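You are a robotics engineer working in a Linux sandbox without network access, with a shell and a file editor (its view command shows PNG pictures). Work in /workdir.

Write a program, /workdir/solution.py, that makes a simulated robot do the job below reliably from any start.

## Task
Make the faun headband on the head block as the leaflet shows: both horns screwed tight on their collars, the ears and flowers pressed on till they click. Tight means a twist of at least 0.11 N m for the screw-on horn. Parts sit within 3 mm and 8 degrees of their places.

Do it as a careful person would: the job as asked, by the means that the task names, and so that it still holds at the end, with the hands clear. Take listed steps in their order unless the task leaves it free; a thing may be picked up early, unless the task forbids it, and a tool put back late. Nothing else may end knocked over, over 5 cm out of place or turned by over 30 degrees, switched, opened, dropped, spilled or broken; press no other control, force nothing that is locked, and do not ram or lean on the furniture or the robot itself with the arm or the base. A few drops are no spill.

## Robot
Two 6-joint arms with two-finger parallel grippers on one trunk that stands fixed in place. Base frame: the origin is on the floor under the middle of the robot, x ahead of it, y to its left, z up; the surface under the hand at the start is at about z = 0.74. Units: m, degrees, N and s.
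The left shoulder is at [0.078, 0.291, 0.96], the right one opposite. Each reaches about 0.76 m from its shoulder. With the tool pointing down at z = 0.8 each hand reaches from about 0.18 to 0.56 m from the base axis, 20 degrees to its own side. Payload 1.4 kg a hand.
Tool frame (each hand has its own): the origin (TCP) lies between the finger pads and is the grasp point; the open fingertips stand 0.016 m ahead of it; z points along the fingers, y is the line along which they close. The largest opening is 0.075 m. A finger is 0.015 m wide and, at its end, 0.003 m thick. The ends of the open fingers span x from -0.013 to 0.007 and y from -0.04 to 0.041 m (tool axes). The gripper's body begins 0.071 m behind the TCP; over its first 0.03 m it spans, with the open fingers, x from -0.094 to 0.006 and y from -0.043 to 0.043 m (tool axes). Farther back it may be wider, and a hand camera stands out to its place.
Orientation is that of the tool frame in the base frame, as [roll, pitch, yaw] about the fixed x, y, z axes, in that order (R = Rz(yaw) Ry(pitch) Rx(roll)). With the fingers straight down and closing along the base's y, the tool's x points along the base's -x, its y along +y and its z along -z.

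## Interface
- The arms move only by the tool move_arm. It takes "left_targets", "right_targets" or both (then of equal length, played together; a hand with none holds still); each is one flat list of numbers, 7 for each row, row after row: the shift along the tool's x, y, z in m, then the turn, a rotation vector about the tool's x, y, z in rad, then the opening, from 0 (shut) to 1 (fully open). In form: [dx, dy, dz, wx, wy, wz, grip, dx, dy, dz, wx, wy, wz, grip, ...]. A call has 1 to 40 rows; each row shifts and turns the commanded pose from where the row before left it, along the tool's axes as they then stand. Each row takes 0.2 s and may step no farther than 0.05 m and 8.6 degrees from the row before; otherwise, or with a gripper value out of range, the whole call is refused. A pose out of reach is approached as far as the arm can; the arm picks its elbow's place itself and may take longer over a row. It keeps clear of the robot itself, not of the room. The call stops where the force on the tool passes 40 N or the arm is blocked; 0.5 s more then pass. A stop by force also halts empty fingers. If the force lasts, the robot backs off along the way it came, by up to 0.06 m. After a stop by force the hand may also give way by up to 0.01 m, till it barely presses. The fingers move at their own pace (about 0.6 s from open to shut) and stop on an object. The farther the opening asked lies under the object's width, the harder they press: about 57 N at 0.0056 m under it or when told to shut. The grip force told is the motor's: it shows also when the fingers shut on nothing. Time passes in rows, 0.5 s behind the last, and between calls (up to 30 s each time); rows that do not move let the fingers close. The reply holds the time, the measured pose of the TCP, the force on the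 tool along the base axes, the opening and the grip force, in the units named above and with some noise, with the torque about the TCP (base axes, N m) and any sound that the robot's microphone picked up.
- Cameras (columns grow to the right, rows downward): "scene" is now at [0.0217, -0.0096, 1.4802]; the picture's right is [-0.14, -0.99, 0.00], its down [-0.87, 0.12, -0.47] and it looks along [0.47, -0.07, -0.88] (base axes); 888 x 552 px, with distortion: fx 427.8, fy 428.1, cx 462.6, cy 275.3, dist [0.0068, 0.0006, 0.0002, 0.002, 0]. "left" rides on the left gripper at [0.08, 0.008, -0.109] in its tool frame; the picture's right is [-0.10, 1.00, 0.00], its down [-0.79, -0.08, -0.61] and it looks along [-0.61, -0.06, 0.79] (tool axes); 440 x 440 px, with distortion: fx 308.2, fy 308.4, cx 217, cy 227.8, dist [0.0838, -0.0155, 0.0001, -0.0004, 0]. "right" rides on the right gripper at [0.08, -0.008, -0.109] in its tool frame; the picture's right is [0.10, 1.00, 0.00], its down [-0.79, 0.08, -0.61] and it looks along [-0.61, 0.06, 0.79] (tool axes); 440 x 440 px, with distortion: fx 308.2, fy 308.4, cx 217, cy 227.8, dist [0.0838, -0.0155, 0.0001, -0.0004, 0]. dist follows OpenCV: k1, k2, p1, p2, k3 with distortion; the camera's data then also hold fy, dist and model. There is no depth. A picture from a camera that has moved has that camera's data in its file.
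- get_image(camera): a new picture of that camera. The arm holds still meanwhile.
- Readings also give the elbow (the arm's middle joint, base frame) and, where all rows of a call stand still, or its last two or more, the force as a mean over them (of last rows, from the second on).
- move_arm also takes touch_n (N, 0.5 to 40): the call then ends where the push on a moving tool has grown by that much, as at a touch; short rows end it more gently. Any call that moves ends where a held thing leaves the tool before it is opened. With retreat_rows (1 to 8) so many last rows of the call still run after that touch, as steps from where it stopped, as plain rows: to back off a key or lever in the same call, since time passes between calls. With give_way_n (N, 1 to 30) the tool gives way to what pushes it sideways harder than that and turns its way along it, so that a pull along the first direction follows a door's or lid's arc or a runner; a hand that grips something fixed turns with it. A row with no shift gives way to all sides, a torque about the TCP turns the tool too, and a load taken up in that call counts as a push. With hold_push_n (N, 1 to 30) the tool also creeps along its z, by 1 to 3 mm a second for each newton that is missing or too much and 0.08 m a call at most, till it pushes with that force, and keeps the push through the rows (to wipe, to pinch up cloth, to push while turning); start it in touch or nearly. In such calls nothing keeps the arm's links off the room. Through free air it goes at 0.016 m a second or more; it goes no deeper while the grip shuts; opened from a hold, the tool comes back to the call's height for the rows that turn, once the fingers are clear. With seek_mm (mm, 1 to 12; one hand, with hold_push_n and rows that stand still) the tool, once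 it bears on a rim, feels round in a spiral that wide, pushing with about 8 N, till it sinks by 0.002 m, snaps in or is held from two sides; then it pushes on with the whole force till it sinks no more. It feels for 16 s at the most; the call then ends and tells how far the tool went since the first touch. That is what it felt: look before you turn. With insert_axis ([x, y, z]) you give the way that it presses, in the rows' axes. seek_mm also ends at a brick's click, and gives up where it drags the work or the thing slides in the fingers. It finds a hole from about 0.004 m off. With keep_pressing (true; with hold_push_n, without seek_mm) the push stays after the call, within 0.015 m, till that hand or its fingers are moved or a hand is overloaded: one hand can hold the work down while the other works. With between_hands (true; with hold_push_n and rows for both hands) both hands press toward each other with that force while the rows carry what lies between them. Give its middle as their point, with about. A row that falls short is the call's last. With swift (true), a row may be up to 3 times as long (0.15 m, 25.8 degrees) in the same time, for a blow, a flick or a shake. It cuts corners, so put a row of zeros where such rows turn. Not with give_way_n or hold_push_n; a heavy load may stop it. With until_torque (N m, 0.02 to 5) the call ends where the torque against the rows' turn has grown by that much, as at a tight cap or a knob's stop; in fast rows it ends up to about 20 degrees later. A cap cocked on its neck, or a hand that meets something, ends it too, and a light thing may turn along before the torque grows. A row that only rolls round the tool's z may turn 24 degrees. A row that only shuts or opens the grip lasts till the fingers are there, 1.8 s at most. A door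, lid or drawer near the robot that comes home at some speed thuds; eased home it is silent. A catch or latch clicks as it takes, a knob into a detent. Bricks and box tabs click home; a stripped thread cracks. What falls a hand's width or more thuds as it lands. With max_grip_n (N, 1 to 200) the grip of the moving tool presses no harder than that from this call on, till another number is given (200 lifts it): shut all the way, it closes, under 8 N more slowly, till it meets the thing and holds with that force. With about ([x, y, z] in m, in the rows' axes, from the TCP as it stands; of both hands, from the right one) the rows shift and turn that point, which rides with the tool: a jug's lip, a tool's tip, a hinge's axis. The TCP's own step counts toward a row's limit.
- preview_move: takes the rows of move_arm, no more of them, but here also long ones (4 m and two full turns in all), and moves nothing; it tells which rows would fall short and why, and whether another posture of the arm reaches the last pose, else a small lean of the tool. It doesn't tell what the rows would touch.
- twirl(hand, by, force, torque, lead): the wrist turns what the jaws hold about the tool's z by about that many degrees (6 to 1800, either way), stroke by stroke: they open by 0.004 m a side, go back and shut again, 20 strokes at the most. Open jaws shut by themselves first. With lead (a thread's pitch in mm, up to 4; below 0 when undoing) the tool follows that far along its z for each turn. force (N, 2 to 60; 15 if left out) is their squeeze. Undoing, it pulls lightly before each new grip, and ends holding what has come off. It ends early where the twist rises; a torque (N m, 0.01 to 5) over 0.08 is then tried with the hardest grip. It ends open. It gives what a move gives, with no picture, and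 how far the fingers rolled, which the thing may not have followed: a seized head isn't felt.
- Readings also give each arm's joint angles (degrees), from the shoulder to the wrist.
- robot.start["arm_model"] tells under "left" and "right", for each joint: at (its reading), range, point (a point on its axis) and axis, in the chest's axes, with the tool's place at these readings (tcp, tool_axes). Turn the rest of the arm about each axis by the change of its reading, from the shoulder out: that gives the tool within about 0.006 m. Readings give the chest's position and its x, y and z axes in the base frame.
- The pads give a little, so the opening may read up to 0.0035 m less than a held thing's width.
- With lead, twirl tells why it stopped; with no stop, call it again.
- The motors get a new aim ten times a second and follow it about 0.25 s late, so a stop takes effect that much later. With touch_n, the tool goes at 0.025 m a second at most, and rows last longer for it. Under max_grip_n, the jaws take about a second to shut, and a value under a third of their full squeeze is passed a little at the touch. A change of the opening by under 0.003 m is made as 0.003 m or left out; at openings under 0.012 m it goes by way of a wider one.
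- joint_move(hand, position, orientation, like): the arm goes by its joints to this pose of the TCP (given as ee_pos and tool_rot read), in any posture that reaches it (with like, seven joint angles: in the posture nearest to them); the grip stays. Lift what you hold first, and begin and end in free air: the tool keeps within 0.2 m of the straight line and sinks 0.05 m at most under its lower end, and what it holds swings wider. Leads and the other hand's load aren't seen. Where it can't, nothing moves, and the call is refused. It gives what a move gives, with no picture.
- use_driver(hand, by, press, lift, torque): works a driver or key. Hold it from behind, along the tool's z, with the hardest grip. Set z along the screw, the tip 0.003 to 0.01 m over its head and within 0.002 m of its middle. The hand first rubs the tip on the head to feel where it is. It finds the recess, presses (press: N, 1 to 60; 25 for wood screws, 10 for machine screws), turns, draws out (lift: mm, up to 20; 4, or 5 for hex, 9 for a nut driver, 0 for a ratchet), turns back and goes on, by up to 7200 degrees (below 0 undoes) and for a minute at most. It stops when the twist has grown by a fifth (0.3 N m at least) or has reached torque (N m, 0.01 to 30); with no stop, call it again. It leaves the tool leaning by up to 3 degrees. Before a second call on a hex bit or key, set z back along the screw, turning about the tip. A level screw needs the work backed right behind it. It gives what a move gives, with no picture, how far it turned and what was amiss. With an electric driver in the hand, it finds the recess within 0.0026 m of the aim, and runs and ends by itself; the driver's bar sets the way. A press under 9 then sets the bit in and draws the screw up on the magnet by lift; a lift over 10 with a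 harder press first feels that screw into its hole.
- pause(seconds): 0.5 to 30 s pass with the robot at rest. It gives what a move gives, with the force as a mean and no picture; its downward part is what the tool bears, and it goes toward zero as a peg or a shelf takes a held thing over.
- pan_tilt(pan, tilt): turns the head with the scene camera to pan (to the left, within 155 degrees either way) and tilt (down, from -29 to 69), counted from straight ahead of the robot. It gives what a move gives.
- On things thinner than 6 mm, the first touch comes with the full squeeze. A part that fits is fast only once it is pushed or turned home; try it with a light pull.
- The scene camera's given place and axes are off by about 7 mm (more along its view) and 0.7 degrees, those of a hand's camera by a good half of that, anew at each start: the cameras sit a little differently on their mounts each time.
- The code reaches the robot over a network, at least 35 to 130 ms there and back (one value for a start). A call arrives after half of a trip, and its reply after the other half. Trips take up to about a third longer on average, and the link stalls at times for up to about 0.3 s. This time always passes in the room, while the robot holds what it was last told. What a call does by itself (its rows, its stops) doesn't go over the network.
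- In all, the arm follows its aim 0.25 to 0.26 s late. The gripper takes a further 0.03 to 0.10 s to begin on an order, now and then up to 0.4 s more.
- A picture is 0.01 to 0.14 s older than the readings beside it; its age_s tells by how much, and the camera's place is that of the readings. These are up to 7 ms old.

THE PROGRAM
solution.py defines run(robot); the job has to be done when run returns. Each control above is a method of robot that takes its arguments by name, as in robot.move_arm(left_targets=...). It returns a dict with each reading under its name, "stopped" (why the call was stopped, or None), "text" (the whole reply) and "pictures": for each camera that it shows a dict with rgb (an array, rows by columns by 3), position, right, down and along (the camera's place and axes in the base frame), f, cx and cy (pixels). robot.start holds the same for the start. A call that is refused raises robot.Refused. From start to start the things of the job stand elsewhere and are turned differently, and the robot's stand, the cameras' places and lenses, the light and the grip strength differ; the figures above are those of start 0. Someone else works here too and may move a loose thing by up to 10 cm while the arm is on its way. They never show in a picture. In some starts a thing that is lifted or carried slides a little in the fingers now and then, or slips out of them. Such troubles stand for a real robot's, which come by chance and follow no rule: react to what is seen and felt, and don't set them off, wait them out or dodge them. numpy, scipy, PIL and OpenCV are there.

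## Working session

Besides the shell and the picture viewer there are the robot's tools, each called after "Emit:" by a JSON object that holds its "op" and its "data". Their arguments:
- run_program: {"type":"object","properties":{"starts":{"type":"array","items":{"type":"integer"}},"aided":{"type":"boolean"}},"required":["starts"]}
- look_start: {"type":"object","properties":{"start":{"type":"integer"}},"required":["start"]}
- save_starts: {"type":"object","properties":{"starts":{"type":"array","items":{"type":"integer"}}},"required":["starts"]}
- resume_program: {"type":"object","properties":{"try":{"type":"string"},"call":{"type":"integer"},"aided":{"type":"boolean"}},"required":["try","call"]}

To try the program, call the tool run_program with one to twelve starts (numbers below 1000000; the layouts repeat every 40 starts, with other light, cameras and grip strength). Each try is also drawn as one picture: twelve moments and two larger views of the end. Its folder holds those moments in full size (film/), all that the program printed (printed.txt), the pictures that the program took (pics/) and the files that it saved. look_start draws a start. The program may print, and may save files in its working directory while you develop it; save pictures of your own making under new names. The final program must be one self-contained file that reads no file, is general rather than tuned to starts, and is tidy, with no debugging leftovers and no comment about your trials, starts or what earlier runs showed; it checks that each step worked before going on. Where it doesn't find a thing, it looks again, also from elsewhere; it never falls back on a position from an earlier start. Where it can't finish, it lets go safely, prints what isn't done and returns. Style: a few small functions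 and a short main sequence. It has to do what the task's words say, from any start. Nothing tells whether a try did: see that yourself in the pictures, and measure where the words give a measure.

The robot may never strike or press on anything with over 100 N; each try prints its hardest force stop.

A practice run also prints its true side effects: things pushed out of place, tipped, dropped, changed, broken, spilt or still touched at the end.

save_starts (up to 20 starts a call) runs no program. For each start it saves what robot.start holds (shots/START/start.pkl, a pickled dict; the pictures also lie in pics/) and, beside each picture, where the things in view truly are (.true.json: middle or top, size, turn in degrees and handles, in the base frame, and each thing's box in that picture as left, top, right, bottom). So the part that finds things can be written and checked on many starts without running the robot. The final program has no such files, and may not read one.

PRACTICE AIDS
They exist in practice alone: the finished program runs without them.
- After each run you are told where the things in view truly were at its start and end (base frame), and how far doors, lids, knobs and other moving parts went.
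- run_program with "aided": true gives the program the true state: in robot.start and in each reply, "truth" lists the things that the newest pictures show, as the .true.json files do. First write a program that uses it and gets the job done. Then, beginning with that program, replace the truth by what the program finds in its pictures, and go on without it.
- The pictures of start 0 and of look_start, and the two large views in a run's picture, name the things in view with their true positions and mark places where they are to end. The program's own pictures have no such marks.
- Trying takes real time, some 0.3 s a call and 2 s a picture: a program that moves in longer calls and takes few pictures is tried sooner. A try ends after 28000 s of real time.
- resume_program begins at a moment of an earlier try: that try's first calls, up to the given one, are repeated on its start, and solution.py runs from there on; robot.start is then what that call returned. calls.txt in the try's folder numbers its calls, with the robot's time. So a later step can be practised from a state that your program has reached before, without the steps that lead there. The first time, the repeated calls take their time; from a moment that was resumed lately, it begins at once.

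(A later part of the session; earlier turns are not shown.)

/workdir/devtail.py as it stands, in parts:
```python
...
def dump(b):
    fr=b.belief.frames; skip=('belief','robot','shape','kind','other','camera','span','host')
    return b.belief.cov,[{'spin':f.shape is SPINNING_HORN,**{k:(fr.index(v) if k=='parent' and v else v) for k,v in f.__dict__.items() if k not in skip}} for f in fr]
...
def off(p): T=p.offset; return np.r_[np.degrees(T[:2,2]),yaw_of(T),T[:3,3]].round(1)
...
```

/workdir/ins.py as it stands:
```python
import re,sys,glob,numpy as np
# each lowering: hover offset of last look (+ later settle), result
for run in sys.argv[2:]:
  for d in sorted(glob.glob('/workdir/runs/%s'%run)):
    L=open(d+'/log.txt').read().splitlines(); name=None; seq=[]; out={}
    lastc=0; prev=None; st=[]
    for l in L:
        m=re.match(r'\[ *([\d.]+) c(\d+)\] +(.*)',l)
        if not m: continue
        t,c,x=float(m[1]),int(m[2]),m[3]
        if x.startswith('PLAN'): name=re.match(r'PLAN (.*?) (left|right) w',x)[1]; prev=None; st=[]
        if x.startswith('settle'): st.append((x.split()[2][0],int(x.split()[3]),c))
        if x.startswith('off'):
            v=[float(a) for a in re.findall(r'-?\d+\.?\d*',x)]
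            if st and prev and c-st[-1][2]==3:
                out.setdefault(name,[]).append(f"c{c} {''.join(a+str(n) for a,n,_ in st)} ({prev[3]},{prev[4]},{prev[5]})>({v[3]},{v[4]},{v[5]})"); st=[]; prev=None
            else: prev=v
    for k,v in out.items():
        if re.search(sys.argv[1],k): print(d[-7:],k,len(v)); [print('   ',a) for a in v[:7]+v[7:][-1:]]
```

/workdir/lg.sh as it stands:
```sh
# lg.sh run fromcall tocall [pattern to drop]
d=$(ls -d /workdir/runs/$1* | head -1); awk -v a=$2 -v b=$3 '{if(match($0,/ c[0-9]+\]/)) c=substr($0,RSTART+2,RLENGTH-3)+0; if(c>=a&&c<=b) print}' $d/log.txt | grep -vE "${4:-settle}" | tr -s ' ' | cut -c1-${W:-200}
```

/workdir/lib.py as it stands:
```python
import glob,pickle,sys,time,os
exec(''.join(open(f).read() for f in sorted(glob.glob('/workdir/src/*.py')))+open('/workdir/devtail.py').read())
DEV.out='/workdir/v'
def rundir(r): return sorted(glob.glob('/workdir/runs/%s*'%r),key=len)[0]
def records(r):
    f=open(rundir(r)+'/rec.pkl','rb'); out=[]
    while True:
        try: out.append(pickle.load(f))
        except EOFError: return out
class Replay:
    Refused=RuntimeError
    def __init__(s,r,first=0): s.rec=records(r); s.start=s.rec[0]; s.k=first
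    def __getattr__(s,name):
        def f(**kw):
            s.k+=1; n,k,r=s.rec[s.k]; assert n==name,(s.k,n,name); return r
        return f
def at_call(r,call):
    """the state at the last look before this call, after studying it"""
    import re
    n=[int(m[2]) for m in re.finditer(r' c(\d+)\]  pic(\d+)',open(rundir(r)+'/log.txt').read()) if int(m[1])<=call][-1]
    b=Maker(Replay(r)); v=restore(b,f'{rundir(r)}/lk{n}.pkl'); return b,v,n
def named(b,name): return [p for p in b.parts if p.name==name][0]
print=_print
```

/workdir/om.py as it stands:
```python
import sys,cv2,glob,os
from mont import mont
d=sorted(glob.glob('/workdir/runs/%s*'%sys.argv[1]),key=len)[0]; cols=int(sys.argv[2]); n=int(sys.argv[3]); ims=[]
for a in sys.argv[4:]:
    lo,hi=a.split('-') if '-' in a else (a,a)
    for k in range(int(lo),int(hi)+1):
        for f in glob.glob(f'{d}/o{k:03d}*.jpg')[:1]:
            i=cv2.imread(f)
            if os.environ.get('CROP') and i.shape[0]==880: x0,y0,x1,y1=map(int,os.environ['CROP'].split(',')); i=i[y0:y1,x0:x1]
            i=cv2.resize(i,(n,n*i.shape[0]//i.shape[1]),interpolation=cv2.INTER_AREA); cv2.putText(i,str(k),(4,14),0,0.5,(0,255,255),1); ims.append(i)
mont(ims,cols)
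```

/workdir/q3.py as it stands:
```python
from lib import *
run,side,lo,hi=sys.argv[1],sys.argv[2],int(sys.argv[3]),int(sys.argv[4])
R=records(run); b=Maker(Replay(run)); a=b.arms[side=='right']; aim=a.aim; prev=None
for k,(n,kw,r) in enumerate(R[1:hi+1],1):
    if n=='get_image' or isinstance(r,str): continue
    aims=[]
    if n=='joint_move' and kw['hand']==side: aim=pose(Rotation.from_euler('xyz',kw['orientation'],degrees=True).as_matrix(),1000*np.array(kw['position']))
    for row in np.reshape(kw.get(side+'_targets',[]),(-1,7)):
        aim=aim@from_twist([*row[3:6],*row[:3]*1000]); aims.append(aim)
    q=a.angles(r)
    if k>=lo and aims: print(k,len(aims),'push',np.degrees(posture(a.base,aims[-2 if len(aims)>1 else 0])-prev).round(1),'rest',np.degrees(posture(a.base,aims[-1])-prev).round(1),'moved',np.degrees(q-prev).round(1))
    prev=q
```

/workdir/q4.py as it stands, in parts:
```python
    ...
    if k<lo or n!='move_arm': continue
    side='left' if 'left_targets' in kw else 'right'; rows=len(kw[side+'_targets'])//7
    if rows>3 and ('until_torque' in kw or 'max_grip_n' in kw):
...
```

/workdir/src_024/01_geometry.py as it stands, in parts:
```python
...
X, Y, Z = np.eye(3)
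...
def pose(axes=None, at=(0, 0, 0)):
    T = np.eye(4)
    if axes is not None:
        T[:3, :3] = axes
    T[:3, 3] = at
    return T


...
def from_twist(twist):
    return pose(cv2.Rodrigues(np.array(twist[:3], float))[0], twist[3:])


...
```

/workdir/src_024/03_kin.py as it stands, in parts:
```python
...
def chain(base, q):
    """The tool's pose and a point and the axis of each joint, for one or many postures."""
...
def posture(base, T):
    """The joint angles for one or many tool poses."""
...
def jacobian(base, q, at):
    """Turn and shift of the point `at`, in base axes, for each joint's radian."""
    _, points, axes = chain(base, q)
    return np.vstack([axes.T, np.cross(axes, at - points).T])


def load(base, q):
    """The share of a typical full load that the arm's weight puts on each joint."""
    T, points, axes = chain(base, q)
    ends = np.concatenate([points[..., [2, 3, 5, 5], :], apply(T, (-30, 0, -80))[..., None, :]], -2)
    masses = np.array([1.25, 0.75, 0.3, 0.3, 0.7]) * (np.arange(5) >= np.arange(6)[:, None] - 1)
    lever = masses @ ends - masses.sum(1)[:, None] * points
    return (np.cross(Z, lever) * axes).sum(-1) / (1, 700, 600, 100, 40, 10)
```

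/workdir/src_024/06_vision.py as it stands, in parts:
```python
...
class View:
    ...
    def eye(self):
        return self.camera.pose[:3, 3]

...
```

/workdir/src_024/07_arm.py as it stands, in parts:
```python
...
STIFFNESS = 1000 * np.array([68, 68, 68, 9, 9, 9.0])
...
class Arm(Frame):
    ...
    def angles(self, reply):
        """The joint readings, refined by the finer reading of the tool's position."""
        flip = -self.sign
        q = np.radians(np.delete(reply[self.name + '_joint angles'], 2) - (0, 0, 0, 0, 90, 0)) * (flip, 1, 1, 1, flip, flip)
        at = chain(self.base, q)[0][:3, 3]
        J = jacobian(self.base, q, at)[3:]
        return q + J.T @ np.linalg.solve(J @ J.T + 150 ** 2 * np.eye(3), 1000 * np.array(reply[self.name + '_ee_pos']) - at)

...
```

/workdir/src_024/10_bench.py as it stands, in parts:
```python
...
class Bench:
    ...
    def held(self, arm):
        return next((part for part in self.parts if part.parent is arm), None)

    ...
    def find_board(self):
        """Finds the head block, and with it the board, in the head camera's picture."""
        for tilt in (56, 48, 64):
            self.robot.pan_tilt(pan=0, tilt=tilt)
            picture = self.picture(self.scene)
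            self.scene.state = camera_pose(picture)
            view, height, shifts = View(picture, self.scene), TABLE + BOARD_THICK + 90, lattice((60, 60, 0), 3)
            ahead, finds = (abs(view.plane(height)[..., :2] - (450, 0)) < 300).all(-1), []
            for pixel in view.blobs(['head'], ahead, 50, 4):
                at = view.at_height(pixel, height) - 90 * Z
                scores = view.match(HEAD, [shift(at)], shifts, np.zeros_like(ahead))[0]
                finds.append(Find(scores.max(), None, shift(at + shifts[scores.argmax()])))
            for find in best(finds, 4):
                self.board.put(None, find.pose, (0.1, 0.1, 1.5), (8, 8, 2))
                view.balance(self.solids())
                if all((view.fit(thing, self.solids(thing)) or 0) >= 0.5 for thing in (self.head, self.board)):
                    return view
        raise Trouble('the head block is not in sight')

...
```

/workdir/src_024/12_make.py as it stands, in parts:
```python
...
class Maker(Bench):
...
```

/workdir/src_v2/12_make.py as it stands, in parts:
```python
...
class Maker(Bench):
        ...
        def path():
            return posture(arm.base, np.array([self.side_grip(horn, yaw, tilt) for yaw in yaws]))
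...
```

```bash
cd /workdir && cat > w0.py <<'E'
from lib import *
out=[]
for run,cs in (('024_start7',(837,936,1006,1072,1152,1240,1285,1442,1541)),):
  for c in cs:
    b,v,n=at_call(run,c); a=[a for a in b.arms if b.held(a)][0]; p=b.held(a)
    J=jacobian(a.base,a.q,p.pose[:3,3]); C=J[3:]@np.diag(1/STIFFNESS)@J[3:].T
    print(c,p.name,a.name,np.degrees(a.q).round(),'compl',np.diag(C),np.linalg.eigvalsh(C)); out.append((J,load(a.base,a.q)))
pickle.dump(out,open('wJ.pkl','wb'))
E
python w0.py
cat > w1.py <<'E'
import numpy as np,pickle,sys
P=pickle.load(open('wJ.pkl','rb')); K=1000*np.array([68,68,68,9,9,9.]); N=360
def trial(plan,mu=0.6,sd=0.9,band=0.5,seed=0):
    r=np.random.default_rng(seed); idx=np.arange(N)%len(P); J=np.array([P[i][0] for i in idx]); L=np.array([P[i][1] for i in idx])
    fr0=np.radians(np.array([.49,.3,.32,.74,.82,.85])+abs(L)*[0,.75,.63,.38,.4,0]); fr=fr0*(1+.15*r.normal(size=(N,6)))
    steps,force=plan(J)   # rows x N x 6 , rows
    h=np.tanh(np.degrees(np.diff(steps,axis=0,prepend=0*steps[:1]))/.03)
    cmd=np.concatenate([0*steps[:1],steps+h*fr0-force[:,None,None]*J[:,5]/K]); cmd=np.concatenate([cmd,cmd[-1:],cmd[-1:]])+np.radians(.1)*r.normal(size=(N,6))
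    p0=np.c_[sd*r.normal(size=(N,2)),2+.8*r.normal(size=N).clip(-2,2)]; q=np.zeros((N,6)); pin=np.zeros((N,3)); ft=np.zeros((N,2)); inside=np.zeros(N,bool); dt=.002; Jp=J[:,3:]; last=p0.copy(); fmax=np.zeros(N); off=np.zeros(N,bool)
    for k in range(int((len(cmd)-1)*.2/dt)):
        u=k*dt/.2; c=cmd[int(u)]+(cmd[int(u)+1]-cmd[int(u)])*(u%1)
        p=p0+(Jp@q[...,None])[...,0]-pin; rad=np.linalg.norm(p[:,:2],axis=1)+1e-9; e=p[:,:2]/rad[:,None]
        inside=np.where(inside,p[:,2]<0,(rad<1)&(p[:,2]<-.25)); off|=rad>7
        top=~inside&(rad>=1)
        n=np.where(top,(-p[:,2]).clip(0)*8,0); ft=ft-8*(p-last)[:,:2]; ft*=np.minimum(1,mu*n/(np.linalg.norm(ft,axis=1)+1e-9))[:,None]; last=p
        f=np.c_[ft-e*(inside*8*(rad-.5).clip(0))[:,None],n+8*(-6-p[:,2]).clip(0)]; fmax=np.maximum(fmax,np.linalg.norm(f[:,:2],axis=1))
        d=c-q+(f[:,None]@Jp)[:,0]/K; q+=np.sign(d)*(abs(d)-fr).clip(0)*dt/.12
        pin[:,0]=(pin[:,0]-np.sign(f[:,0])*(abs(f[:,0])-band-.05*n).clip(0)*dt*20).clip(-3,3)
    return inside.mean(),(inside&(p[:,2]<-2)).mean(),off.mean(),np.percentile(fmax,90),abs(pin[:,0]).mean()
def make(n,depth,amp,period,wrist=0,F=0,grow=0,quick=0,tap=0):
    def plan(J):
        t=np.arange(1,n+1)/n; ph=np.arange(n)*2*np.pi/period; a=amp*(t**grow if grow else np.minimum(1,t*n/3))
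        W=np.diag([1,1,1,1,1,1.]); inv=np.linalg.inv(J)[...,3:]
        if wrist:
            Jw=J[:,3:]*[0,0,0,1,1,1]; Jw=Jw*np.array([1,1,.3])[:,None]; side=Jw.mT@np.linalg.inv(Jw@Jw.mT+50**2*np.eye(3))
        else: side=inv
        z=-(np.minimum(1,t*n/3)*quick+(depth-quick)*t)+tap*np.sin(np.arange(n)*2*np.pi/4)
        return (a*np.cos(ph))[:,None,None]*side[...,0]+(a*np.sin(ph))[:,None,None]*side[...,1]+z[:,None,None]*inv[...,2],F*t
    return plan
if __name__=='__main__':
  for s in sys.argv[1:]:
    pl=eval('make(%s)'%s); print(s.ljust(44),*[' '.join('%.2f'%x for x in trial(pl,mu))+' |' for mu in (.4,1)],flush=True)
E
(python w1.py 5,6.5,0,8 36,6.5,1,8 36,6.5,2,8 36,9,1.5,8 36,9,3,8,grow=1 36,9,3,6,grow=1,quick=2 > v/a.txt &  python w1.py 36,3,5,6,wrist=1,F=3,grow=1,quick=3 36,8,2,6,wrist=1 36,8,4,6,wrist=1,grow=1 36,8,4,8,wrist=1,grow=.5 36,6,2,13,tap=1.5,grow=.5,quick=2  36,6,2,13,tap=2.5,grow=.5,quick=2 > v/b.txt; wait); cat v/a.txt v/b.txt
```

```text
837 left ear left [14. 49. 75. 53. 63.  4.] compl [4.9  4.5  6.85] [2.2  5.83 8.22]
936 right ear right [ 31.  30. 126. -47.  -7.  67.] compl [ 7.47  5.37 12.98] [ 0.66  9.31 15.85]
1006 left pink rose left [ -0.  27.  92.  58.  17. -99.] compl [8.48 5.64 4.14] [2.27 6.69 9.29]
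1072 right pink rose right [ 34.  55.  46.  68. -15.  86.] compl [8.59 6.61 6.19] [3.31 8.35 9.72]
1152 right pink rose right [ 40.  33.  86.  19. -17. -20.] compl [8.68 7.01 7.98] [ 2.02  8.49 13.16]
1240 left daisy left [-21.  14. 103.  36. -13. -28.] compl [8.43 7.29 4.46] [ 2.01  6.77 11.4 ]
1285 right daisy left [-27.  18.  98.  35.  -4. -10.] compl [8.37 7.55 4.84] [ 2.16  7.09 11.51]
1442 sunflower left [-24.  13. 110.  11. -14. -14.] compl [6.34 7.74 7.45] [ 1.5   7.33 12.69]
1541 red rose right [ 47.  40.  71.  25. -14. -18.] compl [8.77 7.14 9.13] [ 2.3   9.22 13.52]
5,6.5,0,8                                    0.46 0.44 0.00 3.58 0.16 | 0.42 0.40 0.00 3.38 0.40 |
36,6.5,1,8                                   0.49 0.46 0.00 3.76 0.11 | 0.39 0.37 0.00 3.47 0.36 |
36,6.5,2,8                                   0.60 0.56 0.00 3.85 0.23 | 0.41 0.39 0.00 3.68 0.69 |
36,9,1.5,8                                   0.53 0.53 0.01 3.77 0.28 | 0.39 0.39 0.00 3.37 0.87 |
36,9,3,8,grow=1                              0.55 0.54 0.04 3.72 0.47 | 0.45 0.43 0.01 3.44 1.08 |
36,9,3,6,grow=1,quick=2                      0.59 0.58 0.03 3.77 0.49 | 0.52 0.51 0.01 3.57 1.04 |
36,3,5,6,wrist=1,F=3,grow=1,quick=3          0.43 0.33 0.00 3.49 1.01 | 0.38 0.30 0.00 3.05 0.90 |
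36,8,2,6,wrist=1                             0.39 0.31 0.01 2.84 0.18 | 0.28 0.21 0.00 2.67 0.65 |
36,8,4,6,wrist=1,grow=1                      0.41 0.31 0.04 3.03 0.25 | 0.32 0.25 0.05 2.80 0.87 |
36,8,4,8,wrist=1,grow=.5                     0.46 0.37 0.07 3.04 0.31 | 0.30 0.23 0.05 2.80 0.81 |
36,6,2,13,tap=1.5,grow=.5,quick=2            0.58 0.56 0.00 3.77 0.34 | 0.47 0.46 0.00 3.72 0.83 |
36,6,2,13,tap=2.5,grow=.5,quick=2            0.53 0.53 0.00 3.90 0.63 | 0.47 0.47 0.01 3.90 1.26 |
```

```bash
cd /workdir && python - <<'E'
s=open('w1.py').read()
a=s.index("        inside=np.where"); b=s.index("        d=c-q")
s=s[:a]+'''        zc=-p[:,2]-1.5; dr,dz=(RH-rad).clip(0),(-zc).clip(0); dd=np.hypot(dr,dz)+1e-9; nv=np.c_[-e*(dr/dd)[:,None],dz/dd]; n=8*(1.5-dd).clip(0); inside=p[:,2]<-1; off|=rad>7
        ft=ft-8*(p-last); ft-=nv*(ft*nv).sum(1)[:,None]; ft*=np.minimum(1,mu*n/(np.linalg.norm(ft,axis=1)+1e-9))[:,None]; last=p
        f=ft+nv*n[:,None]; f[:,2]+=8*(-6-p[:,2]).clip(0); fmax=np.maximum(fmax,np.linalg.norm(f[:,:2],axis=1))
'''+s[b:]
s=s.replace("ft=np.zeros((N,2))","ft=np.zeros((N,3))").replace("N=360","N=360; RH=1.9").replace("F*t\n","F*t**3\n")
open('w1.py','w').write(s)
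E
(python w1.py 5,6.5,0,8 8,6.5,0,8,F=2  8,6.5,0,8,F=4 20,6.5,1,8 20,6.5,2,8 20,6.5,2,6,F=2 20,6.5,1,6,F=2  20,6.5,1,4,F=2 > v/a.txt &  python w1.py 36,3,5,6,wrist=1,F=3,grow=1,quick=3 36,6.5,2,6,F=2 36,6.5,3,6,F=2,grow=.5 36,6.5,5,6,F=2,grow=1 36,6.5,8,6,F=2,grow=1.5 36,6.5,8,6,F=1,grow=1.5  36,6.5,6,6,F=0,grow=1  > v/b.txt; wait); cat v/a.txt v/b.txt
```

```text
5,6.5,0,8                                    0.48 0.44 0.00 1.12 0.16 | 0.37 0.29 0.00 1.85 0.45 |
8,6.5,0,8,F=2                                0.69 0.69 0.00 1.64 0.31 | 0.54 0.54 0.00 2.13 0.42 |
8,6.5,0,8,F=4                                0.73 0.73 0.00 2.17 0.32 | 0.67 0.67 0.00 2.26 0.35 |
20,6.5,1,8                                   0.52 0.50 0.00 1.09 0.11 | 0.39 0.34 0.00 1.46 0.34 |
20,6.5,2,8                                   0.58 0.55 0.00 1.44 0.23 | 0.49 0.43 0.00 1.83 0.62 |
20,6.5,2,6,F=2                               0.81 0.81 0.00 1.62 0.43 | 0.61 0.61 0.00 2.10 0.74 |
20,6.5,1,6,F=2                               0.70 0.70 0.00 1.42 0.28 | 0.52 0.52 0.00 1.64 0.48 |
20,6.5,1,4,F=2                               0.74 0.73 0.00 1.41 0.30 | 0.55 0.55 0.00 1.60 0.42 |
36,3,5,6,wrist=1,F=3,grow=1,quick=3          0.39 0.27 0.01 2.21 0.88 | 0.29 0.14 0.01 1.88 0.84 |
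36,6.5,2,6,F=2                               0.82 0.82 0.00 1.58 0.65 | 0.60 0.60 0.00 2.17 0.87 |
36,6.5,3,6,F=2,grow=.5                       0.84 0.84 0.00 1.94 0.94 | 0.64 0.64 0.00 2.70 1.14 |
36,6.5,5,6,F=2,grow=1                        0.89 0.89 0.00 3.03 1.37 | 0.66 0.66 0.00 3.45 1.52 |
36,6.5,8,6,F=2,grow=1.5                      0.90 0.90 0.03 4.42 1.63 | 0.69 0.69 0.01 6.01 1.77 |
36,6.5,8,6,F=1,grow=1.5                      0.68 0.68 0.16 3.30 1.34 | 0.69 0.68 0.09 5.29 1.82 |
36,6.5,6,6,F=0,grow=1                        0.36 0.36 0.29 2.13 0.52 | 0.44 0.41 0.15 3.10 1.52 |
```

```bash
cd /workdir && python ins.py "collar|horn|band" '023_start*' '024_start*' | grep -v "^   " | awk '{n=$NF; $1="";$NF=""; a[$0]=a[$0]" "n} END{for(k in a) print k, a[k]}'; W=170 sh lg.sh 024_start2 600 672 "settle|   off|force" | head -60
```

```text
 right collar   1 1 1 1 1 5 1 1 2 1 1 1 1 1
 right horn   1 1 1 1 1
 left horn   1 1 1 1 6 1 1 1 2 1 1
 headband   1 1 1 1 1 1 1 1 1 1 1 1 1 1
 left collar   1 1 1 1 1 1 1 4 1 1 1 1 1 1
[1502.9 c601] pic159 right fix [ 0.1 0. -0.1 -0.1 -0.3 -0.4] head:0.95 headband:0.81 Rcollar:0.90 Lcollar:1.00 Lhorn:0.82 Rhorn:0.73
[1502.9 c601] STROKE right horn True [ 0.8 -0.7 -91.4 -0.6 0.8 1.4] band [-0.2 -0. 0. -0.2 0.3 -0.1] head [-0. -0.2 0.1]
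[1505.5 c603] pic160 left fix [ 0. 0. -0.1 0.3 0. -0.1] board:0.84
[1505.5 c604] pic161 right fix [ 0.4 0.2 -0.4 1.1 -2.2 -2.8] head:0.73 headband:0.76 Rcollar:0.95 Lcollar:1.00 Lhorn:0.90 Rhorn:0.91
[1505.5 c604] IS_HOME right horn True [-0.3 -0.2 -1.1 -0.5 0. 0.8] band [-0.8 0. 0.1 -0.2 0.4 0.1] head [ 0.2 -1.3 0.3]
[1505.5 c604] CHECKPOINT right horn cpu 164
[1517.5 c607] pic162 left fix [-0.1 0.1 0.1 1.6 0.4 0.3] head:0.88 board:0.89 Lear:0.98
[1522.7 c609] pic163 left fix [-0. 0. -0. 0.4 0.4 0.1] head:0.97 board:0.92 Lear:0.78
[1522.7 c609] adopt [('left ear', 575.0, 244.0, 751.0, 92)] missing [] top 0.87
[1522.7 c609] PLAN left ear left w22 [-0.97 -0.26 0. ] table | left w22 [-0.71 0.71 0. ] table | right w22 [-0.97 0.26 0. ] air | left w37 [ 0.26 -0.86 -0.45] seat 0
[1537.2 c612] pic164 left fix [-0.1 -0. -0.1 0. 0.8 -0.4] head:1.00 board:0.83 Lear:0.97 red rose:0.26
[1539.7 c614] pic165 left fix [-0. -0. 0. -0.1 0.1 -0.2] head:1.00 board:0.83 Lear:0.23 red rose:0.16
[1549.0 c620] fingers left (0, 30) -> 0.0 37.5
[1552.0 c622] PRINT left ear: the fingers missed it ['grab', 'pinch']
[1555.4 c625] pic166 left fix [-0.2 0.1 -0.1 1. 1.7 0.3] head:0.99 board:0.86 Lear:0.01
[1562.3 c627] pic167 left fix [-0. 0. -0. -0.2 0.1 0.2] head:1.00 board:0.87 Lear:0.04
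[1562.3 c627] adopt [('left ear', 585.0, 233.0, 750.0, 91)] missing [] top 0.94
[1562.3 c627] PLAN left ear left w22 [-0.97 -0.26 0. ] table | left w22 [-0.71 0.71 0. ] table | right w22 [-0.97 0.26 0. ] air | left w37 [ 0.26 -0.86 -0.45] seat 0
[1580.6 c630] pic168 left fix [-0.1 0.1 -0. 0.5 0.6 0.1] head:1.00 board:0.81 Lear:0.95 red rose:0.23
[1582.9 c632] pic169 left fix [-0.1 -0. -0. 0.3 1.2 -0.5] head:1.00 board:0.89 Lear:0.07 red rose:0.13
[1592.6 c638] TEXT move_arm stopped in row 1 (left hand): the held thing left the tool; the commanded pose is now the measured one ['stopped in row 1 (left hand): the hel
[1592.6 c638] fingers left (0, 30) -> 0.0 0.1
[1595.6 c640] PRINT left ear: the fingers missed it ['grab', 'pinch']
[1598.7 c643] pic170 left fix [-0. 0. -0. 0.3 0.3 -0.3] head:0.99 board:0.79 Lear:0.00
[1605.9 c645] pic171 left fix [ 0. 0. -0.2 -0.7 -0.3 -0.1] head:1.00 board:0.91 Lear:0.04
[1605.9 c645] adopt [('left ear', 611.0, 239.0, 749.0, 90)] missing [] top 0.85
[1605.9 c645] PLAN left ear left w22 [-0.71 -0.71 0. ] table | right w22 [-0.97 -0.26 0. ] air | left w37 [ 0.5 -0.77 -0.4 ] seat 0
[1624.2 c648] pic172 left fix [-0.2 0. 0. 0. 1. -0.7] head:0.99 board:0.69 Lear:0.85 red rose:0.30
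[1626.6 c650] pic173 left fix [-0. 0. 0.1 -0.2 0.2 -0.2] head:0.94 board:0.72 Lear:0.76 red rose:0.27
[1635.1 c656] fingers left (0, 30) -> 23.4 29.9
[1637.1 c658] pic174 left fix [-0.1 -0. 0. 0.2 0.6 -0.2] board:0.73 Lear:0.64 red rose:0.25
[1637.1 c658] GRABBED left ear left [-0.2 -1. -1.1 1.5 3.4 -0.1]
[1637.1 c658] PLAN left ear left w22 [-0.69 -0.72 0.01] air | right w37 [ 0.87 -0.44 -0.23] table | right w37 [1. 0. 0.] seat 0
[1659.3 c661] pic175 left fix [ 0.2 0. 0. 0.1 -1.1 0.5] head:0.88 headband:0.85 Rcollar:0.85 Lear:0.73
[1665.6 c664] pic176 right fix [-0.1 0.2 -0. 0.6 1.4 0. ] head:0.97 board:0.97 headband:0.95 Lhorn:0.92 Rhorn:0.93 Lear:0.88
[1665.6 c664] PLAN left ear right w22 [ 0.87 -0.5 0. ] table | right w37 [1. 0. 0.] seat 0
[1682.1 c667] pic177 right fix [-0. 0.1 -0.3 0.3 0.9 0.1] head:0.81 headband:0.93 Rcollar:0.93 Lcollar:0.64 Lhorn:0.95 Rhorn:0.78 Lear:0.76
[1684.8 c669] pic178 right fix [ 0. -0.1 0.1 -0.5 -0.1 -0.6] head:0.92 headband:0.92 Rcollar:0.97 Lcollar:0.61 Lhorn:0.93 Rhorn:0.78 Lear:0.75
```

```bash
cd /workdir && python om.py 024_start2 3 440 164-166 168-170 ; W=170 sh lg.sh 024_start2 612 640 " pic|   off|force" | grep settle
```

```text
[1547.1 c619] settle left False 5 [ 0.88 7.45 -3.15] [1.4 4.2 0.3]
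[1590.3 c637] settle left False 5 [ 1.74 0.82 -3.8 ] [-0.4 4.4 -0.2]
```

View /workdir/v/m.png

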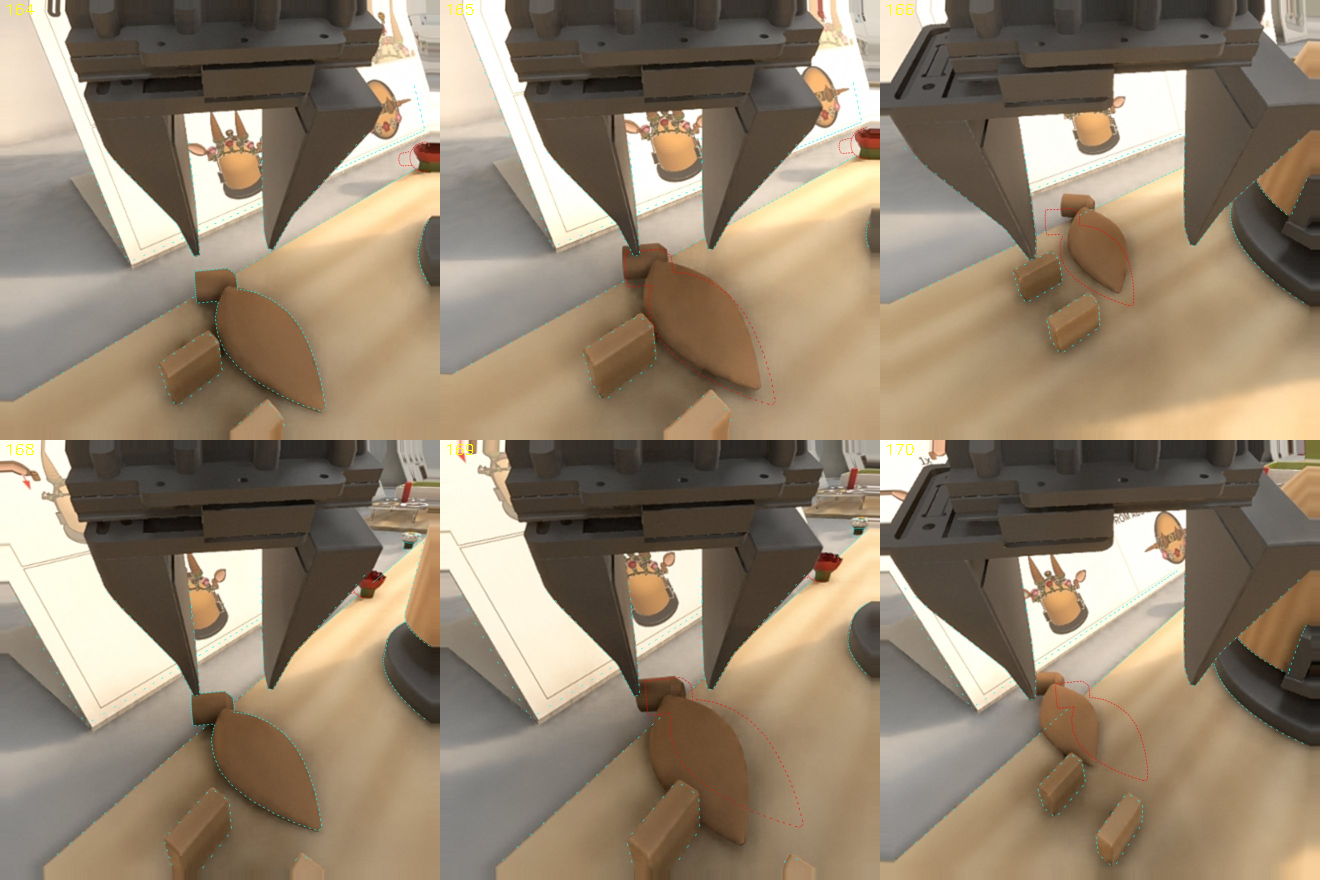

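```bash
cd /workdir && cat > w2.py <<'E'
from lib import *
import re
def data(run,side):
    R=records(run); b=Maker(Replay(run)); a=b.arms[side=='right']; aim=a.aim; prev=a.read; out=[]; bad=False
    for k,(n,kw,r) in enumerate(R[1:],1):
        if n=='get_image' or isinstance(r,str): continue
        aims=[]
        if n=='joint_move' and kw['hand']==side: aim=pose(Rotation.from_euler('xyz',kw['orientation'],degrees=True).as_matrix(),1000*np.array(kw['position'])); bad=False
        for row in np.reshape(kw.get(side+'_targets',[]),(-1,7)):
            aim=aim@from_twist([*row[3:6],*row[:3]*1000]); aims.append(aim)
        q=a.angles(r)
        if aims and (r['stopped'] or 'out of reach' in r['text']): bad=True
        if len(aims)>3 and not bad:
            A=np.degrees(posture(a.base,np.array(aims))); 
            if abs(A[-2]-A[-3]).max()<1e-3:
                J=jacobian(a.base,q,chain(a.base,q)[0][:3,3]); X=np.degrees(-J.T@np.r_[1000*np.array(r[side+'_wrist_torque']),r[side+'_ft_force']]/STIFFNESS)
                out.append(dict(k=k,n=len(A),lead=A[-2]-A[-1],lag=A[-2]-np.degrees(q),d=np.degrees(q-prev),load=load(a.base,q),err=A[-1]-np.degrees(q)-X,shut=row[6]==0,speed=A[-3]-A[-4]))
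        prev=q
    return out
D={(os.path.basename(d),s):data(os.path.basename(d),s) for d in sorted(glob.glob('runs/02[34]_*')) for s in ('left','right')}
pickle.dump(D,open('wD.pkl','wb'))
for k,v in D.items():
    e=np.array([m['err'] for m in v]); print(k,len(v),np.median(e[:25],0),np.median(e[-25:],0),np.diff(e,axis=0).std(0)/1.41)
E
python w2.py | tail -14
```

```text
('023_start4', 'left') 113 [-0.03  0.21 -0.09  0.48 -0.   -0.08] [ 0.13  0.08 -0.14  0.51 -0.29  0.16] [0.32 0.51 0.81 4.26 0.68 0.63]
('023_start4', 'right') 205 [-0.12 -0.1   0.1   0.01  0.2  -0.2 ] [ 0.02  0.46 -0.7  -0.58  0.1  -0.19] [0.43 0.6  0.86 4.47 0.99 0.61]
('023_start5', 'left') 405 [-0.08  0.14 -0.11  0.39  0.01 -0.  ] [-4.21  7.17 -4.74 -7.21 -4.83 -6.5 ] [0.31 0.63 0.64 2.64 0.69 0.75]
('023_start5', 'right') 148 [ 0.07  0.16  0.1   0.68  0.06 -0.04] [ 0.29  0.32 -0.36 -0.46 -0.32 -0.08] [0.48 0.43 0.63 3.39 0.92 0.7 ]
('023_start6', 'left') 79 [-0.04  0.03  0.09  0.85  0.07 -0.02] [ 0.07 -0.04 -0.62 -0.2  -0.33  0.36] [0.31 0.4  0.51 2.8  0.92 0.53]
('023_start6', 'right') 192 [ 0.02 -0.23 -0.09 -0.98 -0.03 -0.21] [-0.06  0.09 -0.1  -0.75 -0.02 -0.04] [0.26 0.42 0.56 3.15 0.77 0.54]
('023_start7', 'left') 141 [-0.14  0.24 -0.12  0.53  0.2  -0.12] [-0.17  0.3  -0.18  1.34  0.26 -0.14] [0.34 0.56 0.69 4.15 0.69 0.63]
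('023_start7', 'right') 142 [-0.01  0.07  0.17  1.51 -0.2  -0.02] [ 0.2  -0.03  0.31  1.18  0.22  0.13] [0.31 0.52 0.65 3.63 0.84 0.62]
('023_start9', 'left') 182 [-0.   -0.01 -0.16  0.19  0.12  0.02] [-0.19 -0.49  0.34  0.74  0.39 -0.24] [0.34 0.55 0.75 3.95 0.94 0.62]
('023_start9', 'right') 116 [-0.22 -0.03 -0.03  0.04  0.4  -0.26] [-0.1   0.15  0.01  0.03 -0.25  0.14] [0.25 0.42 0.7  3.44 0.73 0.6 ]
('024_start2', 'left') 176 [-0.06 -0.19 -0.1   0.53  0.19 -0.06] [ 0.88  0.73 -2.97 -1.53 -0.84  1.03] [0.69 0.56 0.78 3.67 1.09 0.9 ]
('024_start2', 'right') 588 [0.11 0.14 0.31 0.8  0.15 0.13] [ 0.14  0.33  0.85  4.29 -0.57  0.41] [0.59 0.53 0.91 3.67 1.04 0.75]
('024_start7', 'left') 509 [-0.09  0.   -0.09 -0.12  0.02 -0.16] [-0.43 -0.52 -0.3   1.38  0.07  0.33] [0.54 0.37 0.67 2.58 0.92 0.68]
('024_start7', 'right') 420 [-0.04  0.21  0.01  1.96 -0.1   0.08] [-0.19  0.51  0.33  3.88  0.05 -0.19] [0.82 0.97 1.63 5.35 1.93 1.09]
```

```bash
cd /workdir && cat > w3.py <<'E'
import numpy as np,pickle
np.set_printoptions(precision=2,suppress=True,linewidth=200)
D=pickle.load(open('wD.pkl','rb')); D.pop(('023_start5','left')); D['024_start2','left']=[m for m in D['024_start2','left'] if m['k']<638]
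def terms(m): h=np.sign(m['lead']); return np.array([h,h*abs(m['load']),m['load'],np.ones(6),np.ones(6),h]).T
def moved(m): return (abs(m['lead'])>.2)&(m['d']*np.sign(m['lead'])>(.1 if m['n']==4 else .5))
fits=[]
for k,v in D.items():
    T=np.array([terms(m)[:,:4]*moved(m)[:,None]*(m['n']>12) for m in v]); Y=np.array([m['lag'] for m in v]); w=np.ones(Y.shape)
    for _ in range(8):
        A=np.einsum('nj,nja,njb->jab',w,T,T)+.1*np.eye(4); x=np.linalg.solve(A,np.einsum('nj,nja,nj->ja',w,T,Y)[...,None])[...,0]; r=Y-(T*x).sum(2); w=1/(1+(r/.2)**2)
    fits.append(x)
fits=np.array(fits); print(np.median(fits,0).T); print(fits.std(0).T)
M=np.c_[np.median(fits,0),np.zeros((6,2))]; S=fits.std(0)+.02
def ev(loc,locf,span,noise,clip,which,drift=0):
    E={'long':[],'short':[],'settle':[]}
    for k,v in D.items():
        x=M.copy(); sd=np.c_[S,np.full(6,loc),np.full(6,locf)]; P=sd[:,:,None]**2*np.eye(6)
        for m in v:
            kept=np.ones(6); kept[4:]=np.exp(-np.linalg.norm(m['d'])/span-drift); x=x*kept; P=P*np.outer(kept,kept)+(sd**2*(1-kept**2))[:,:,None]*np.eye(6)
            t=terms(m); r=m['lag']-(t*x).sum(1); mv=moved(m); kind='long' if m['n']>12 else 'settle' if m['n']==4 else 'short'; E[kind].append(np.where(mv,abs(r),np.nan))
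            if kind in which:
                t=t*mv[:,None]; sh=(P@t[...,None])[...,0]; s=(sh*t).sum(1)+noise**2; s=s*(1+(r/clip)**2); x+=sh*(r/s)[:,None]; P-=sh[:,:,None]*sh[:,None]/s[:,None,None]
    return ' '.join(f'{k} {np.nanmedian(e,0)} {np.nanpercentile(np.array(e)[:,:3],90):.2f}' for k,e in E.items())
for a in [(0,0,30,.15,.5,'long'),(.1,.1,30,.1,.5,'long'),(.1,.1,30,.1,.5,'long short'),(.1,.1,30,.07,.7,'long short settle'),(.15,.15,30,.05,1,'long short settle',.03),(.15,.15,30,.05,2,'long short settle',.1)]: print(a,'\n  ',ev(*a))
E
python w3.py; python q3.py 024_start2 left 605 620
```

```text
[[ 0.48  0.31  0.43  0.52  0.77  0.85]
 [ 0.    0.73  0.42  0.52  0.23  0.08]
 [ 0.   -0.15 -0.09 -0.15 -0.24 -0.04]
 [ 0.01  0.01 -0.1   0.04  0.   -0.01]]
[[0.1  0.22 0.22 0.17 0.15 0.13]
 [0.   0.21 0.24 0.36 0.36 0.37]
 [0.   0.24 0.32 0.31 0.58 0.29]
 [0.08 0.21 0.31 0.32 0.16 0.14]]
(0, 0, 30, 0.15, 0.5, 'long') 
   long [0.12 0.22 0.31 0.28 0.16 0.23] 0.68 short [0.11 0.22 0.29 0.29 0.18 0.24] 0.65 settle [0.23 0.27 0.42 0.36 0.22 0.21] 0.89
(0.1, 0.1, 30, 0.1, 0.5, 'long') 
   long [0.12 0.22 0.31 0.28 0.16 0.23] 0.68 short [0.1  0.21 0.29 0.28 0.18 0.24] 0.64 settle [0.22 0.26 0.39 0.35 0.21 0.22] 0.87
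(0.1, 0.1, 30, 0.1, 0.5, 'long short') 
   long [0.12 0.21 0.31 0.27 0.16 0.23] 0.68 short [0.09 0.19 0.26 0.25 0.17 0.22] 0.59 settle [0.17 0.2  0.34 0.32 0.19 0.18] 0.79
(0.1, 0.1, 30, 0.07, 0.7, 'long short settle') 
   long [0.12 0.21 0.31 0.27 0.16 0.23] 0.68 short [0.09 0.19 0.25 0.25 0.16 0.2 ] 0.55 settle [0.12 0.17 0.25 0.26 0.14 0.14] 0.60
(0.15, 0.15, 30, 0.05, 1, 'long short settle', 0.03) 
   long [0.12 0.21 0.31 0.27 0.16 0.23] 0.68 short [0.09 0.19 0.25 0.25 0.16 0.21] 0.56 settle [0.11 0.16 0.25 0.24 0.14 0.15] 0.58
(0.15, 0.15, 30, 0.05, 2, 'long short settle', 0.1) 
   long [0.12 0.21 0.31 0.27 0.17 0.24] 0.67 short [0.09 0.19 0.26 0.26 0.17 0.21] 0.56 settle [0.13 0.17 0.26 0.24 0.14 0.15] 0.58
606 20 push [-45.9  62.  -27.4 -24.2  29.6 -97.1] rest [-45.4  60.4 -26.4 -23.   28.8 -96.1] moved [-46.3  58.6 -22.4 -25.6  28.9 -96.7]
608 21 push [-16.6  -5.7  -3.4  -4.1 -32.8  90.3] rest [-16.2  -4.1  -4.4  -3.1 -31.5  89.3] moved [-17.   -5.1  -1.5  -4.1 -31.3  88.6]
610 1 push [ 0.9  1.  -2.8  1.  -0.2  0.7] rest [ 0.9  1.  -2.8  1.  -0.2  0.7] moved [ 0.1  0.  -0.  -0.   0.1 -0. ]
611 9 push [  2.5  10.1 -13.9  -1.8   8.8  31.9] rest [  2.    8.5 -12.8  -0.8   7.5  30.9] moved [ 1.2  6.8 -9.7 -2.8  8.1 30.3]
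613 8 push [ 1.3  8.6 -8.5  2.5  1.7  2.1] rest [ 0.9  7.  -7.4  1.5  0.7  1.1] moved [-0.   4.3 -3.9  0.4  1.7  0.6]
615 4 push [ 1.4  3.3 -0.5 -2.9 -2.   1.5] rest [ 1.   1.6 -0.5 -1.9 -0.7  0.4] moved [ 0.1  0.   2.  -3.9 -0.9  0.2]
616 4 push [ 1.5 -0.2  2.3 -2.   0.3  1.3] rest [ 0.9 -0.2  1.2 -1.5  0.3  0.2] moved [ 0.  -1.3  3.6 -3.5  0.1  0. ]
617 4 push [ 0.1 -0.2  0.9 -0.6 -3.5 -0. ] rest [ 0.1 -0.2  0.4 -0.6 -2.2 -0. ] moved [-0.6 -1.   2.3 -2.1 -1.9 -0.3]
618 4 push [ 2.1  2.9 -3.5  2.9  2.4  1.5] rest [ 1.2  1.  -2.4  1.9  1.2  0.2] moved [ 0.5  0.   0.  -0.   1.7  0. ]
619 4 push [ 2.   3.1 -3.7  3.1  0.3  1.8] rest [ 1.   1.  -2.4  1.9  0.3  0.3] moved [ 0.2  0.  -0.  -0.   0.5  0.1]
620 1 push [ 0.7  1.  -2.4  1.9 -0.2  0.2] rest [ 0.7  1.  -2.4  1.9 -0.2  0.2] moved [-0.  -0.6 -0.1 -2.3  0.3 -0.2]
```

```bash
cd /workdir && cat > w4.py <<'E'
from lib import *
for run in sys.argv[1:]:
    R=records(run); last=None
    for k,(n,kw,r) in enumerate(R[1:],1):
        if n=='get_image' or isinstance(r,str): continue
        side=kw.get('hand') or ('left' if 'left_targets' in kw else 'right'); o='left' if side=='right' else 'right'
        if last and n!='pan_tilt':
            dF=np.linalg.norm(np.subtract(r[o+'_ft_force'],last[o+'_ft_force'])); dp=1000*np.linalg.norm(np.subtract(r[o+'_ee_pos'],last[o+'_ee_pos']))
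            if n=='joint_move' or r['stopped'] or 'out of reach' in r['text'] or dp>.6: print(run,k,n,side,(r['stopped'] or '')[18:60],'OOR'*('out of reach' in r['text']),'other',last[o+'_ft_force'],r[o+'_ft_force'],round(dp,1))
        last=r
E
python w4.py 024_start2 | head -24; python w4.py 023_start5 | head -14
```

```text
024_start2 4 joint_move right   other [1.9, 0.6, 1.1] [1.1, 1.9, 1.3] 0.0
024_start2 591 move_arm right right hand): the torque grew by the amount  other [-0.8, -0.1, -1.3] [-0.6, -0.5, -0.3] 0.1
024_start2 592 joint_move right   other [-0.6, -0.5, -0.3] [-1.0, -0.6, 0.2] 0.1
024_start2 597 move_arm right (right hand): the torque grew by the amoun  other [0.4, 0.9, 0.6] [-0.5, 0.2, -0.2] 0.1
024_start2 598 joint_move right   other [-0.5, 0.2, -0.2] [0.3, 0.1, -0.1] 0.0
024_start2 638 move_arm left left hand): the held thing left the tool;   other [-0.2, -0.1, 0.6] [-0.6, -1.0, 0.5] 0.0
024_start2 668 move_arm right   other [-0.7, 0.3, -0.2] [-0.5, 0.0, -0.4] 1.6
024_start2 670 move_arm right   other [-0.5, 0.0, -0.4] [-0.8, 0.4, 0.3] 2.3
024_start2 673 move_arm right   other [-1.4, 0.4, -0.3] [-1.4, 1.7, 0.2] 0.7
024_start2 1771 move_arm right   other [1.0, -0.5, 2.0] [1.2, -1.2, 0.7] 0.9
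024_start2 1775 move_arm left   other [-6.2, 3.7, -1.2] [-6.6, 2.7, 0.1] 0.8
024_start2 2825 move_arm left   other [1.0, 0.6, 1.0] [-0.4, 0.8, -0.1] 0.6
024_start2 2828 move_arm left   other [-2.3, -7.0, -3.0] [-3.6, -6.7, -2.7] 0.7
024_start2 2837 move_arm right  OOR other [1.4, 1.7, -1.5] [1.3, 1.5, -1.4] 0.1
024_start2 2838 joint_move right   other [1.3, 1.5, -1.4] [1.1, 1.5, -2.2] 0.0
024_start2 2905 move_arm right (right hand): the arm was blocked; the com  other [0.9, -0.8, 0.5] [0.7, 0.3, 0.5] 0.2
024_start2 2906 joint_move right   other [0.7, 0.3, 0.5] [0.4, 0.0, -0.2] 0.1
023_start5 4 joint_move right   other [-2.3, -4.6, -3.9] [-2.2, -4.4, -4.1] 0.0
023_start5 522 move_arm left  OOR other [0.2, 1.5, -0.8] [-0.8, 0.0, -1.7] 0.0
023_start5 523 joint_move left   other [-0.8, 0.0, -1.7] [-0.7, 0.4, -0.6] 0.0
023_start5 526 move_arm left  OOR other [-0.7, 0.4, -0.6] [-0.7, 0.3, -1.8] 0.0
023_start5 527 joint_move left   other [-0.7, 0.3, -1.8] [-1.3, -0.3, -1.1] 0.0
023_start5 528 move_arm left  OOR other [-1.3, -0.3, -1.1] [-0.1, 0.7, -0.1] 0.0
023_start5 529 joint_move left   other [-0.1, 0.7, -0.1] [-0.4, -0.8, -0.8] 0.0
023_start5 530 move_arm left  OOR other [-0.4, -0.8, -0.8] [-0.6, 1.4, -0.5] 0.0
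023_start5 531 joint_move left   other [-0.6, 1.4, -0.5] [-1.0, 1.0, -1.0] 0.0
023_start5 532 move_arm left  OOR other [-1.0, 1.0, -1.0] [-0.5, 0.7, -2.4] 0.0
023_start5 533 joint_move left   other [-0.5, 0.7, -2.4] [-0.3, 0.1, -1.1] 0.0
023_start5 534 move_arm left  OOR other [-0.3, 0.1, -1.1] [-0.4, 0.4, -1.7] 0.0
023_start5 535 joint_move left   other [-0.4, 0.4, -1.7] [-0.4, 0.3, -1.0] 0.0
023_start5 536 move_arm left  OOR other [-0.4, 0.3, -1.0] [-1.2, 1.2, -1.2] 0.0
```

```bash
cd /workdir && grep -c REFUSED runs/02[234]*/log.txt | grep -v ":0"; python q3.py 024_start7 left 1216 1241 | tr -s ' '; W=170 sh lg.sh 024_start7 1205 1244 " pic|force" | head -12
```

```text
runs/023_start5/log.txt:1
1216 4 push [-0.1 -2.3 -0.4 0.4 -1.9 1.6] rest [-0.1 -0.8 -0.4 0.4 -0.3 0.7] moved [-0. -0.4 -0. -0. -0.4 0.3]
1219 4 push [-0.1 -0.4 -0.4 2. 0.1 -0.9] rest [-0.1 -0.4 -0.4 0.9 0.1 0.1] moved [ 0. -0. 0. 0.9 0.1 -0.7]
1220 4 push [-0.1 -0.4 -0.4 -1. 0.1 1.9] rest [-0.1 -0.4 -0.4 0. 0.1 1. ] moved [ 0. 0. 0. -0.5 0.2 0.5]
1221 4 push [-0.1 -0.4 -0.4 0.4 -1.2 1.6] rest [-0.1 -0.4 -0.4 0.4 -0.1 0.6] moved [ 0.1 -0. 0. 0. 0. 0.4]
1222 4 push [-0.1 -0.4 -0.4 0.4 0.1 1.2] rest [-0.1 -0.4 -0.4 0.4 0.1 0.2] moved [ 0.1 -0. 0. 0. 0.4 -0. ]
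1223 4 push [-0.1 -0.4 -0.4 0.4 -1.4 0.2] rest [-0.1 -0.4 -0.4 0.4 -0.2 0.2] moved [-0. 0. -0. -0. -0.1 -0. ]
1224 4 push [-0.1 -0.4 -0.4 0.4 -1.4 0.2] rest [-0.1 -0.4 -0.4 0.4 -0.1 0.2] moved [ 0. -0. 0. 0. -0. 0.]
1225 4 push [-0.1 -0.4 -0.4 0.4 0.1 1.7] rest [-0.1 -0.4 -0.4 0.4 0.1 0.4] moved [ 0. -0. -0. -0. 0.2 0.5]
1226 4 push [-0.1 -0.4 -0.4 0.4 -1.8 -1.1] rest [-0.1 -0.4 -0.4 0.4 -0.3 -0.4] moved [ 0.1 -0. -0. -0. -0. -0.9]
1227 4 push [-0.1 -0.4 -0.4 0.4 0.1 1.9] rest [-0.1 -0.4 -0.4 0.4 0.1 0.8] moved [ 0. -0. 0. 0. 0.2 0.6]
1228 4 push [-0.1 -0.4 -0.4 0.4 -1.9 -0.7] rest [-0.1 -0.4 -0.4 0.4 -0.2 -0.1] moved [ 0. 0. -0. -0. -0.2 -0.6]
1231 4 push [-1.4 -2.7 2.3 -2.8 -2.8 0.2] rest [-0.8 -1.6 1.5 -1.8 -1.7 0.2] moved [-0.5 -0.5 1.6 -2. -1.1 -0.1]
1232 4 push [-0.1 -2.1 -0.4 1.7 0.1 0.2] rest [-0.1 -0.8 -0.4 0.7 0.1 0.2] moved [ 0.2 -0. -0. 0.3 0.2 -0. ]
1233 4 push [-0.1 -2.3 -0.4 0.4 1.4 1.4] rest [-0.1 -0.8 -0.4 0.4 0.3 0.5] moved [ 0.1 -0.2 -0. -0. 1.1 0.2]
1234 4 push [-1.4 -2.1 -0.4 0.4 -3.1 0.2] rest [-0.7 -0.6 -0.4 0.4 -1.9 0.2] moved [-0.3 -0. 0. 0. -1.4 -0. ]
1235 4 push [-0.1 -2.4 -0.4 0.4 1.2 0.2] rest [-0.1 -0.6 -0.4 0.4 0.3 0.2] moved [ 0.2 -0.1 -0. -0. 0.9 -0. ]
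1236 4 push [-0.1 -2.4 -0.4 0.4 -1.7 0.2] rest [-0.1 -0.6 -0.4 0.4 -0.3 0.2] moved [ 0.1 -0.3 -0. 0. -0. 0. ]
1237 4 push [-0.1 0.9 -0.4 0.4 -1.8 0.2] rest [-0.1 -0.2 -0.4 0.4 -0.2 0.2] moved [-0. 0.4 0. -0. -0.1 -0. ]
1238 4 push [-0.1 -2.4 -0.4 0.4 0.1 1.7] rest [-0.1 -0.7 -0.4 0.4 0.1 0.7] moved [ 0. -0.3 -0. -0. 0.1 0.5]
1239 4 push [-0.1 -0.4 -0.4 0.4 -1.8 0.2] rest [-0.1 -0.4 -0.4 0.4 -0.1 0.2] moved [-0. 0. 0. -0. -0.1 -0. ]
1240 4 push [-0.1 -0.4 -0.4 0.4 0.1 1.4] rest [-0.1 -0.4 -0.4 0.4 0.1 0.4] moved [ 0.1 -0. 0. 0. 0.2 -0. ]
1241 8 push [-1.4 -1.9 3.2 -4.1 -3. -1. ] rest [-0.8 -0.9 2.5 -3. -1.9 -0.2] moved [-0.4 -0.1 2.2 -3.1 -1.1 -0.9]
[2831.4 c1211] off [-0.6 -0.1 29.9 1.6 0.7 9. ]
[2840.4 c1216] settle left True 5 [-0.01 0.09 -0.15] [ 0.7 0.3 -0.1]
[2840.4 c1218] off [ 0.9 0.7 29.7 2.3 -0.6 11.8]
[2857.4 c1228] settle left False 10 [-0.12 0.49 -0.5 ] [ 1.2 -1.6 0.1]
[2857.4 c1230] off [ 2.7 1.2 30.1 -0.3 -0.4 10.1]
[2873.7 c1240] settle left False 10 [ 0.14 0.59 -0.74] [ 1. -1.6 0.5]
[2875.9 c1243] off [ 4.4 1.9 30.4 -0.7 0.2 2.1]
[2875.9 c1243] LOWER left daisy None [ 4.4 1.9 30.4 -0.7 0.2 2.1] band [ 0.2 0.1 0. 0.6 -0.3 -0.2] head [-5. 2.7 5.6]
[2880.1 c1244] TEXT move_arm None ['heard: snap']
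```

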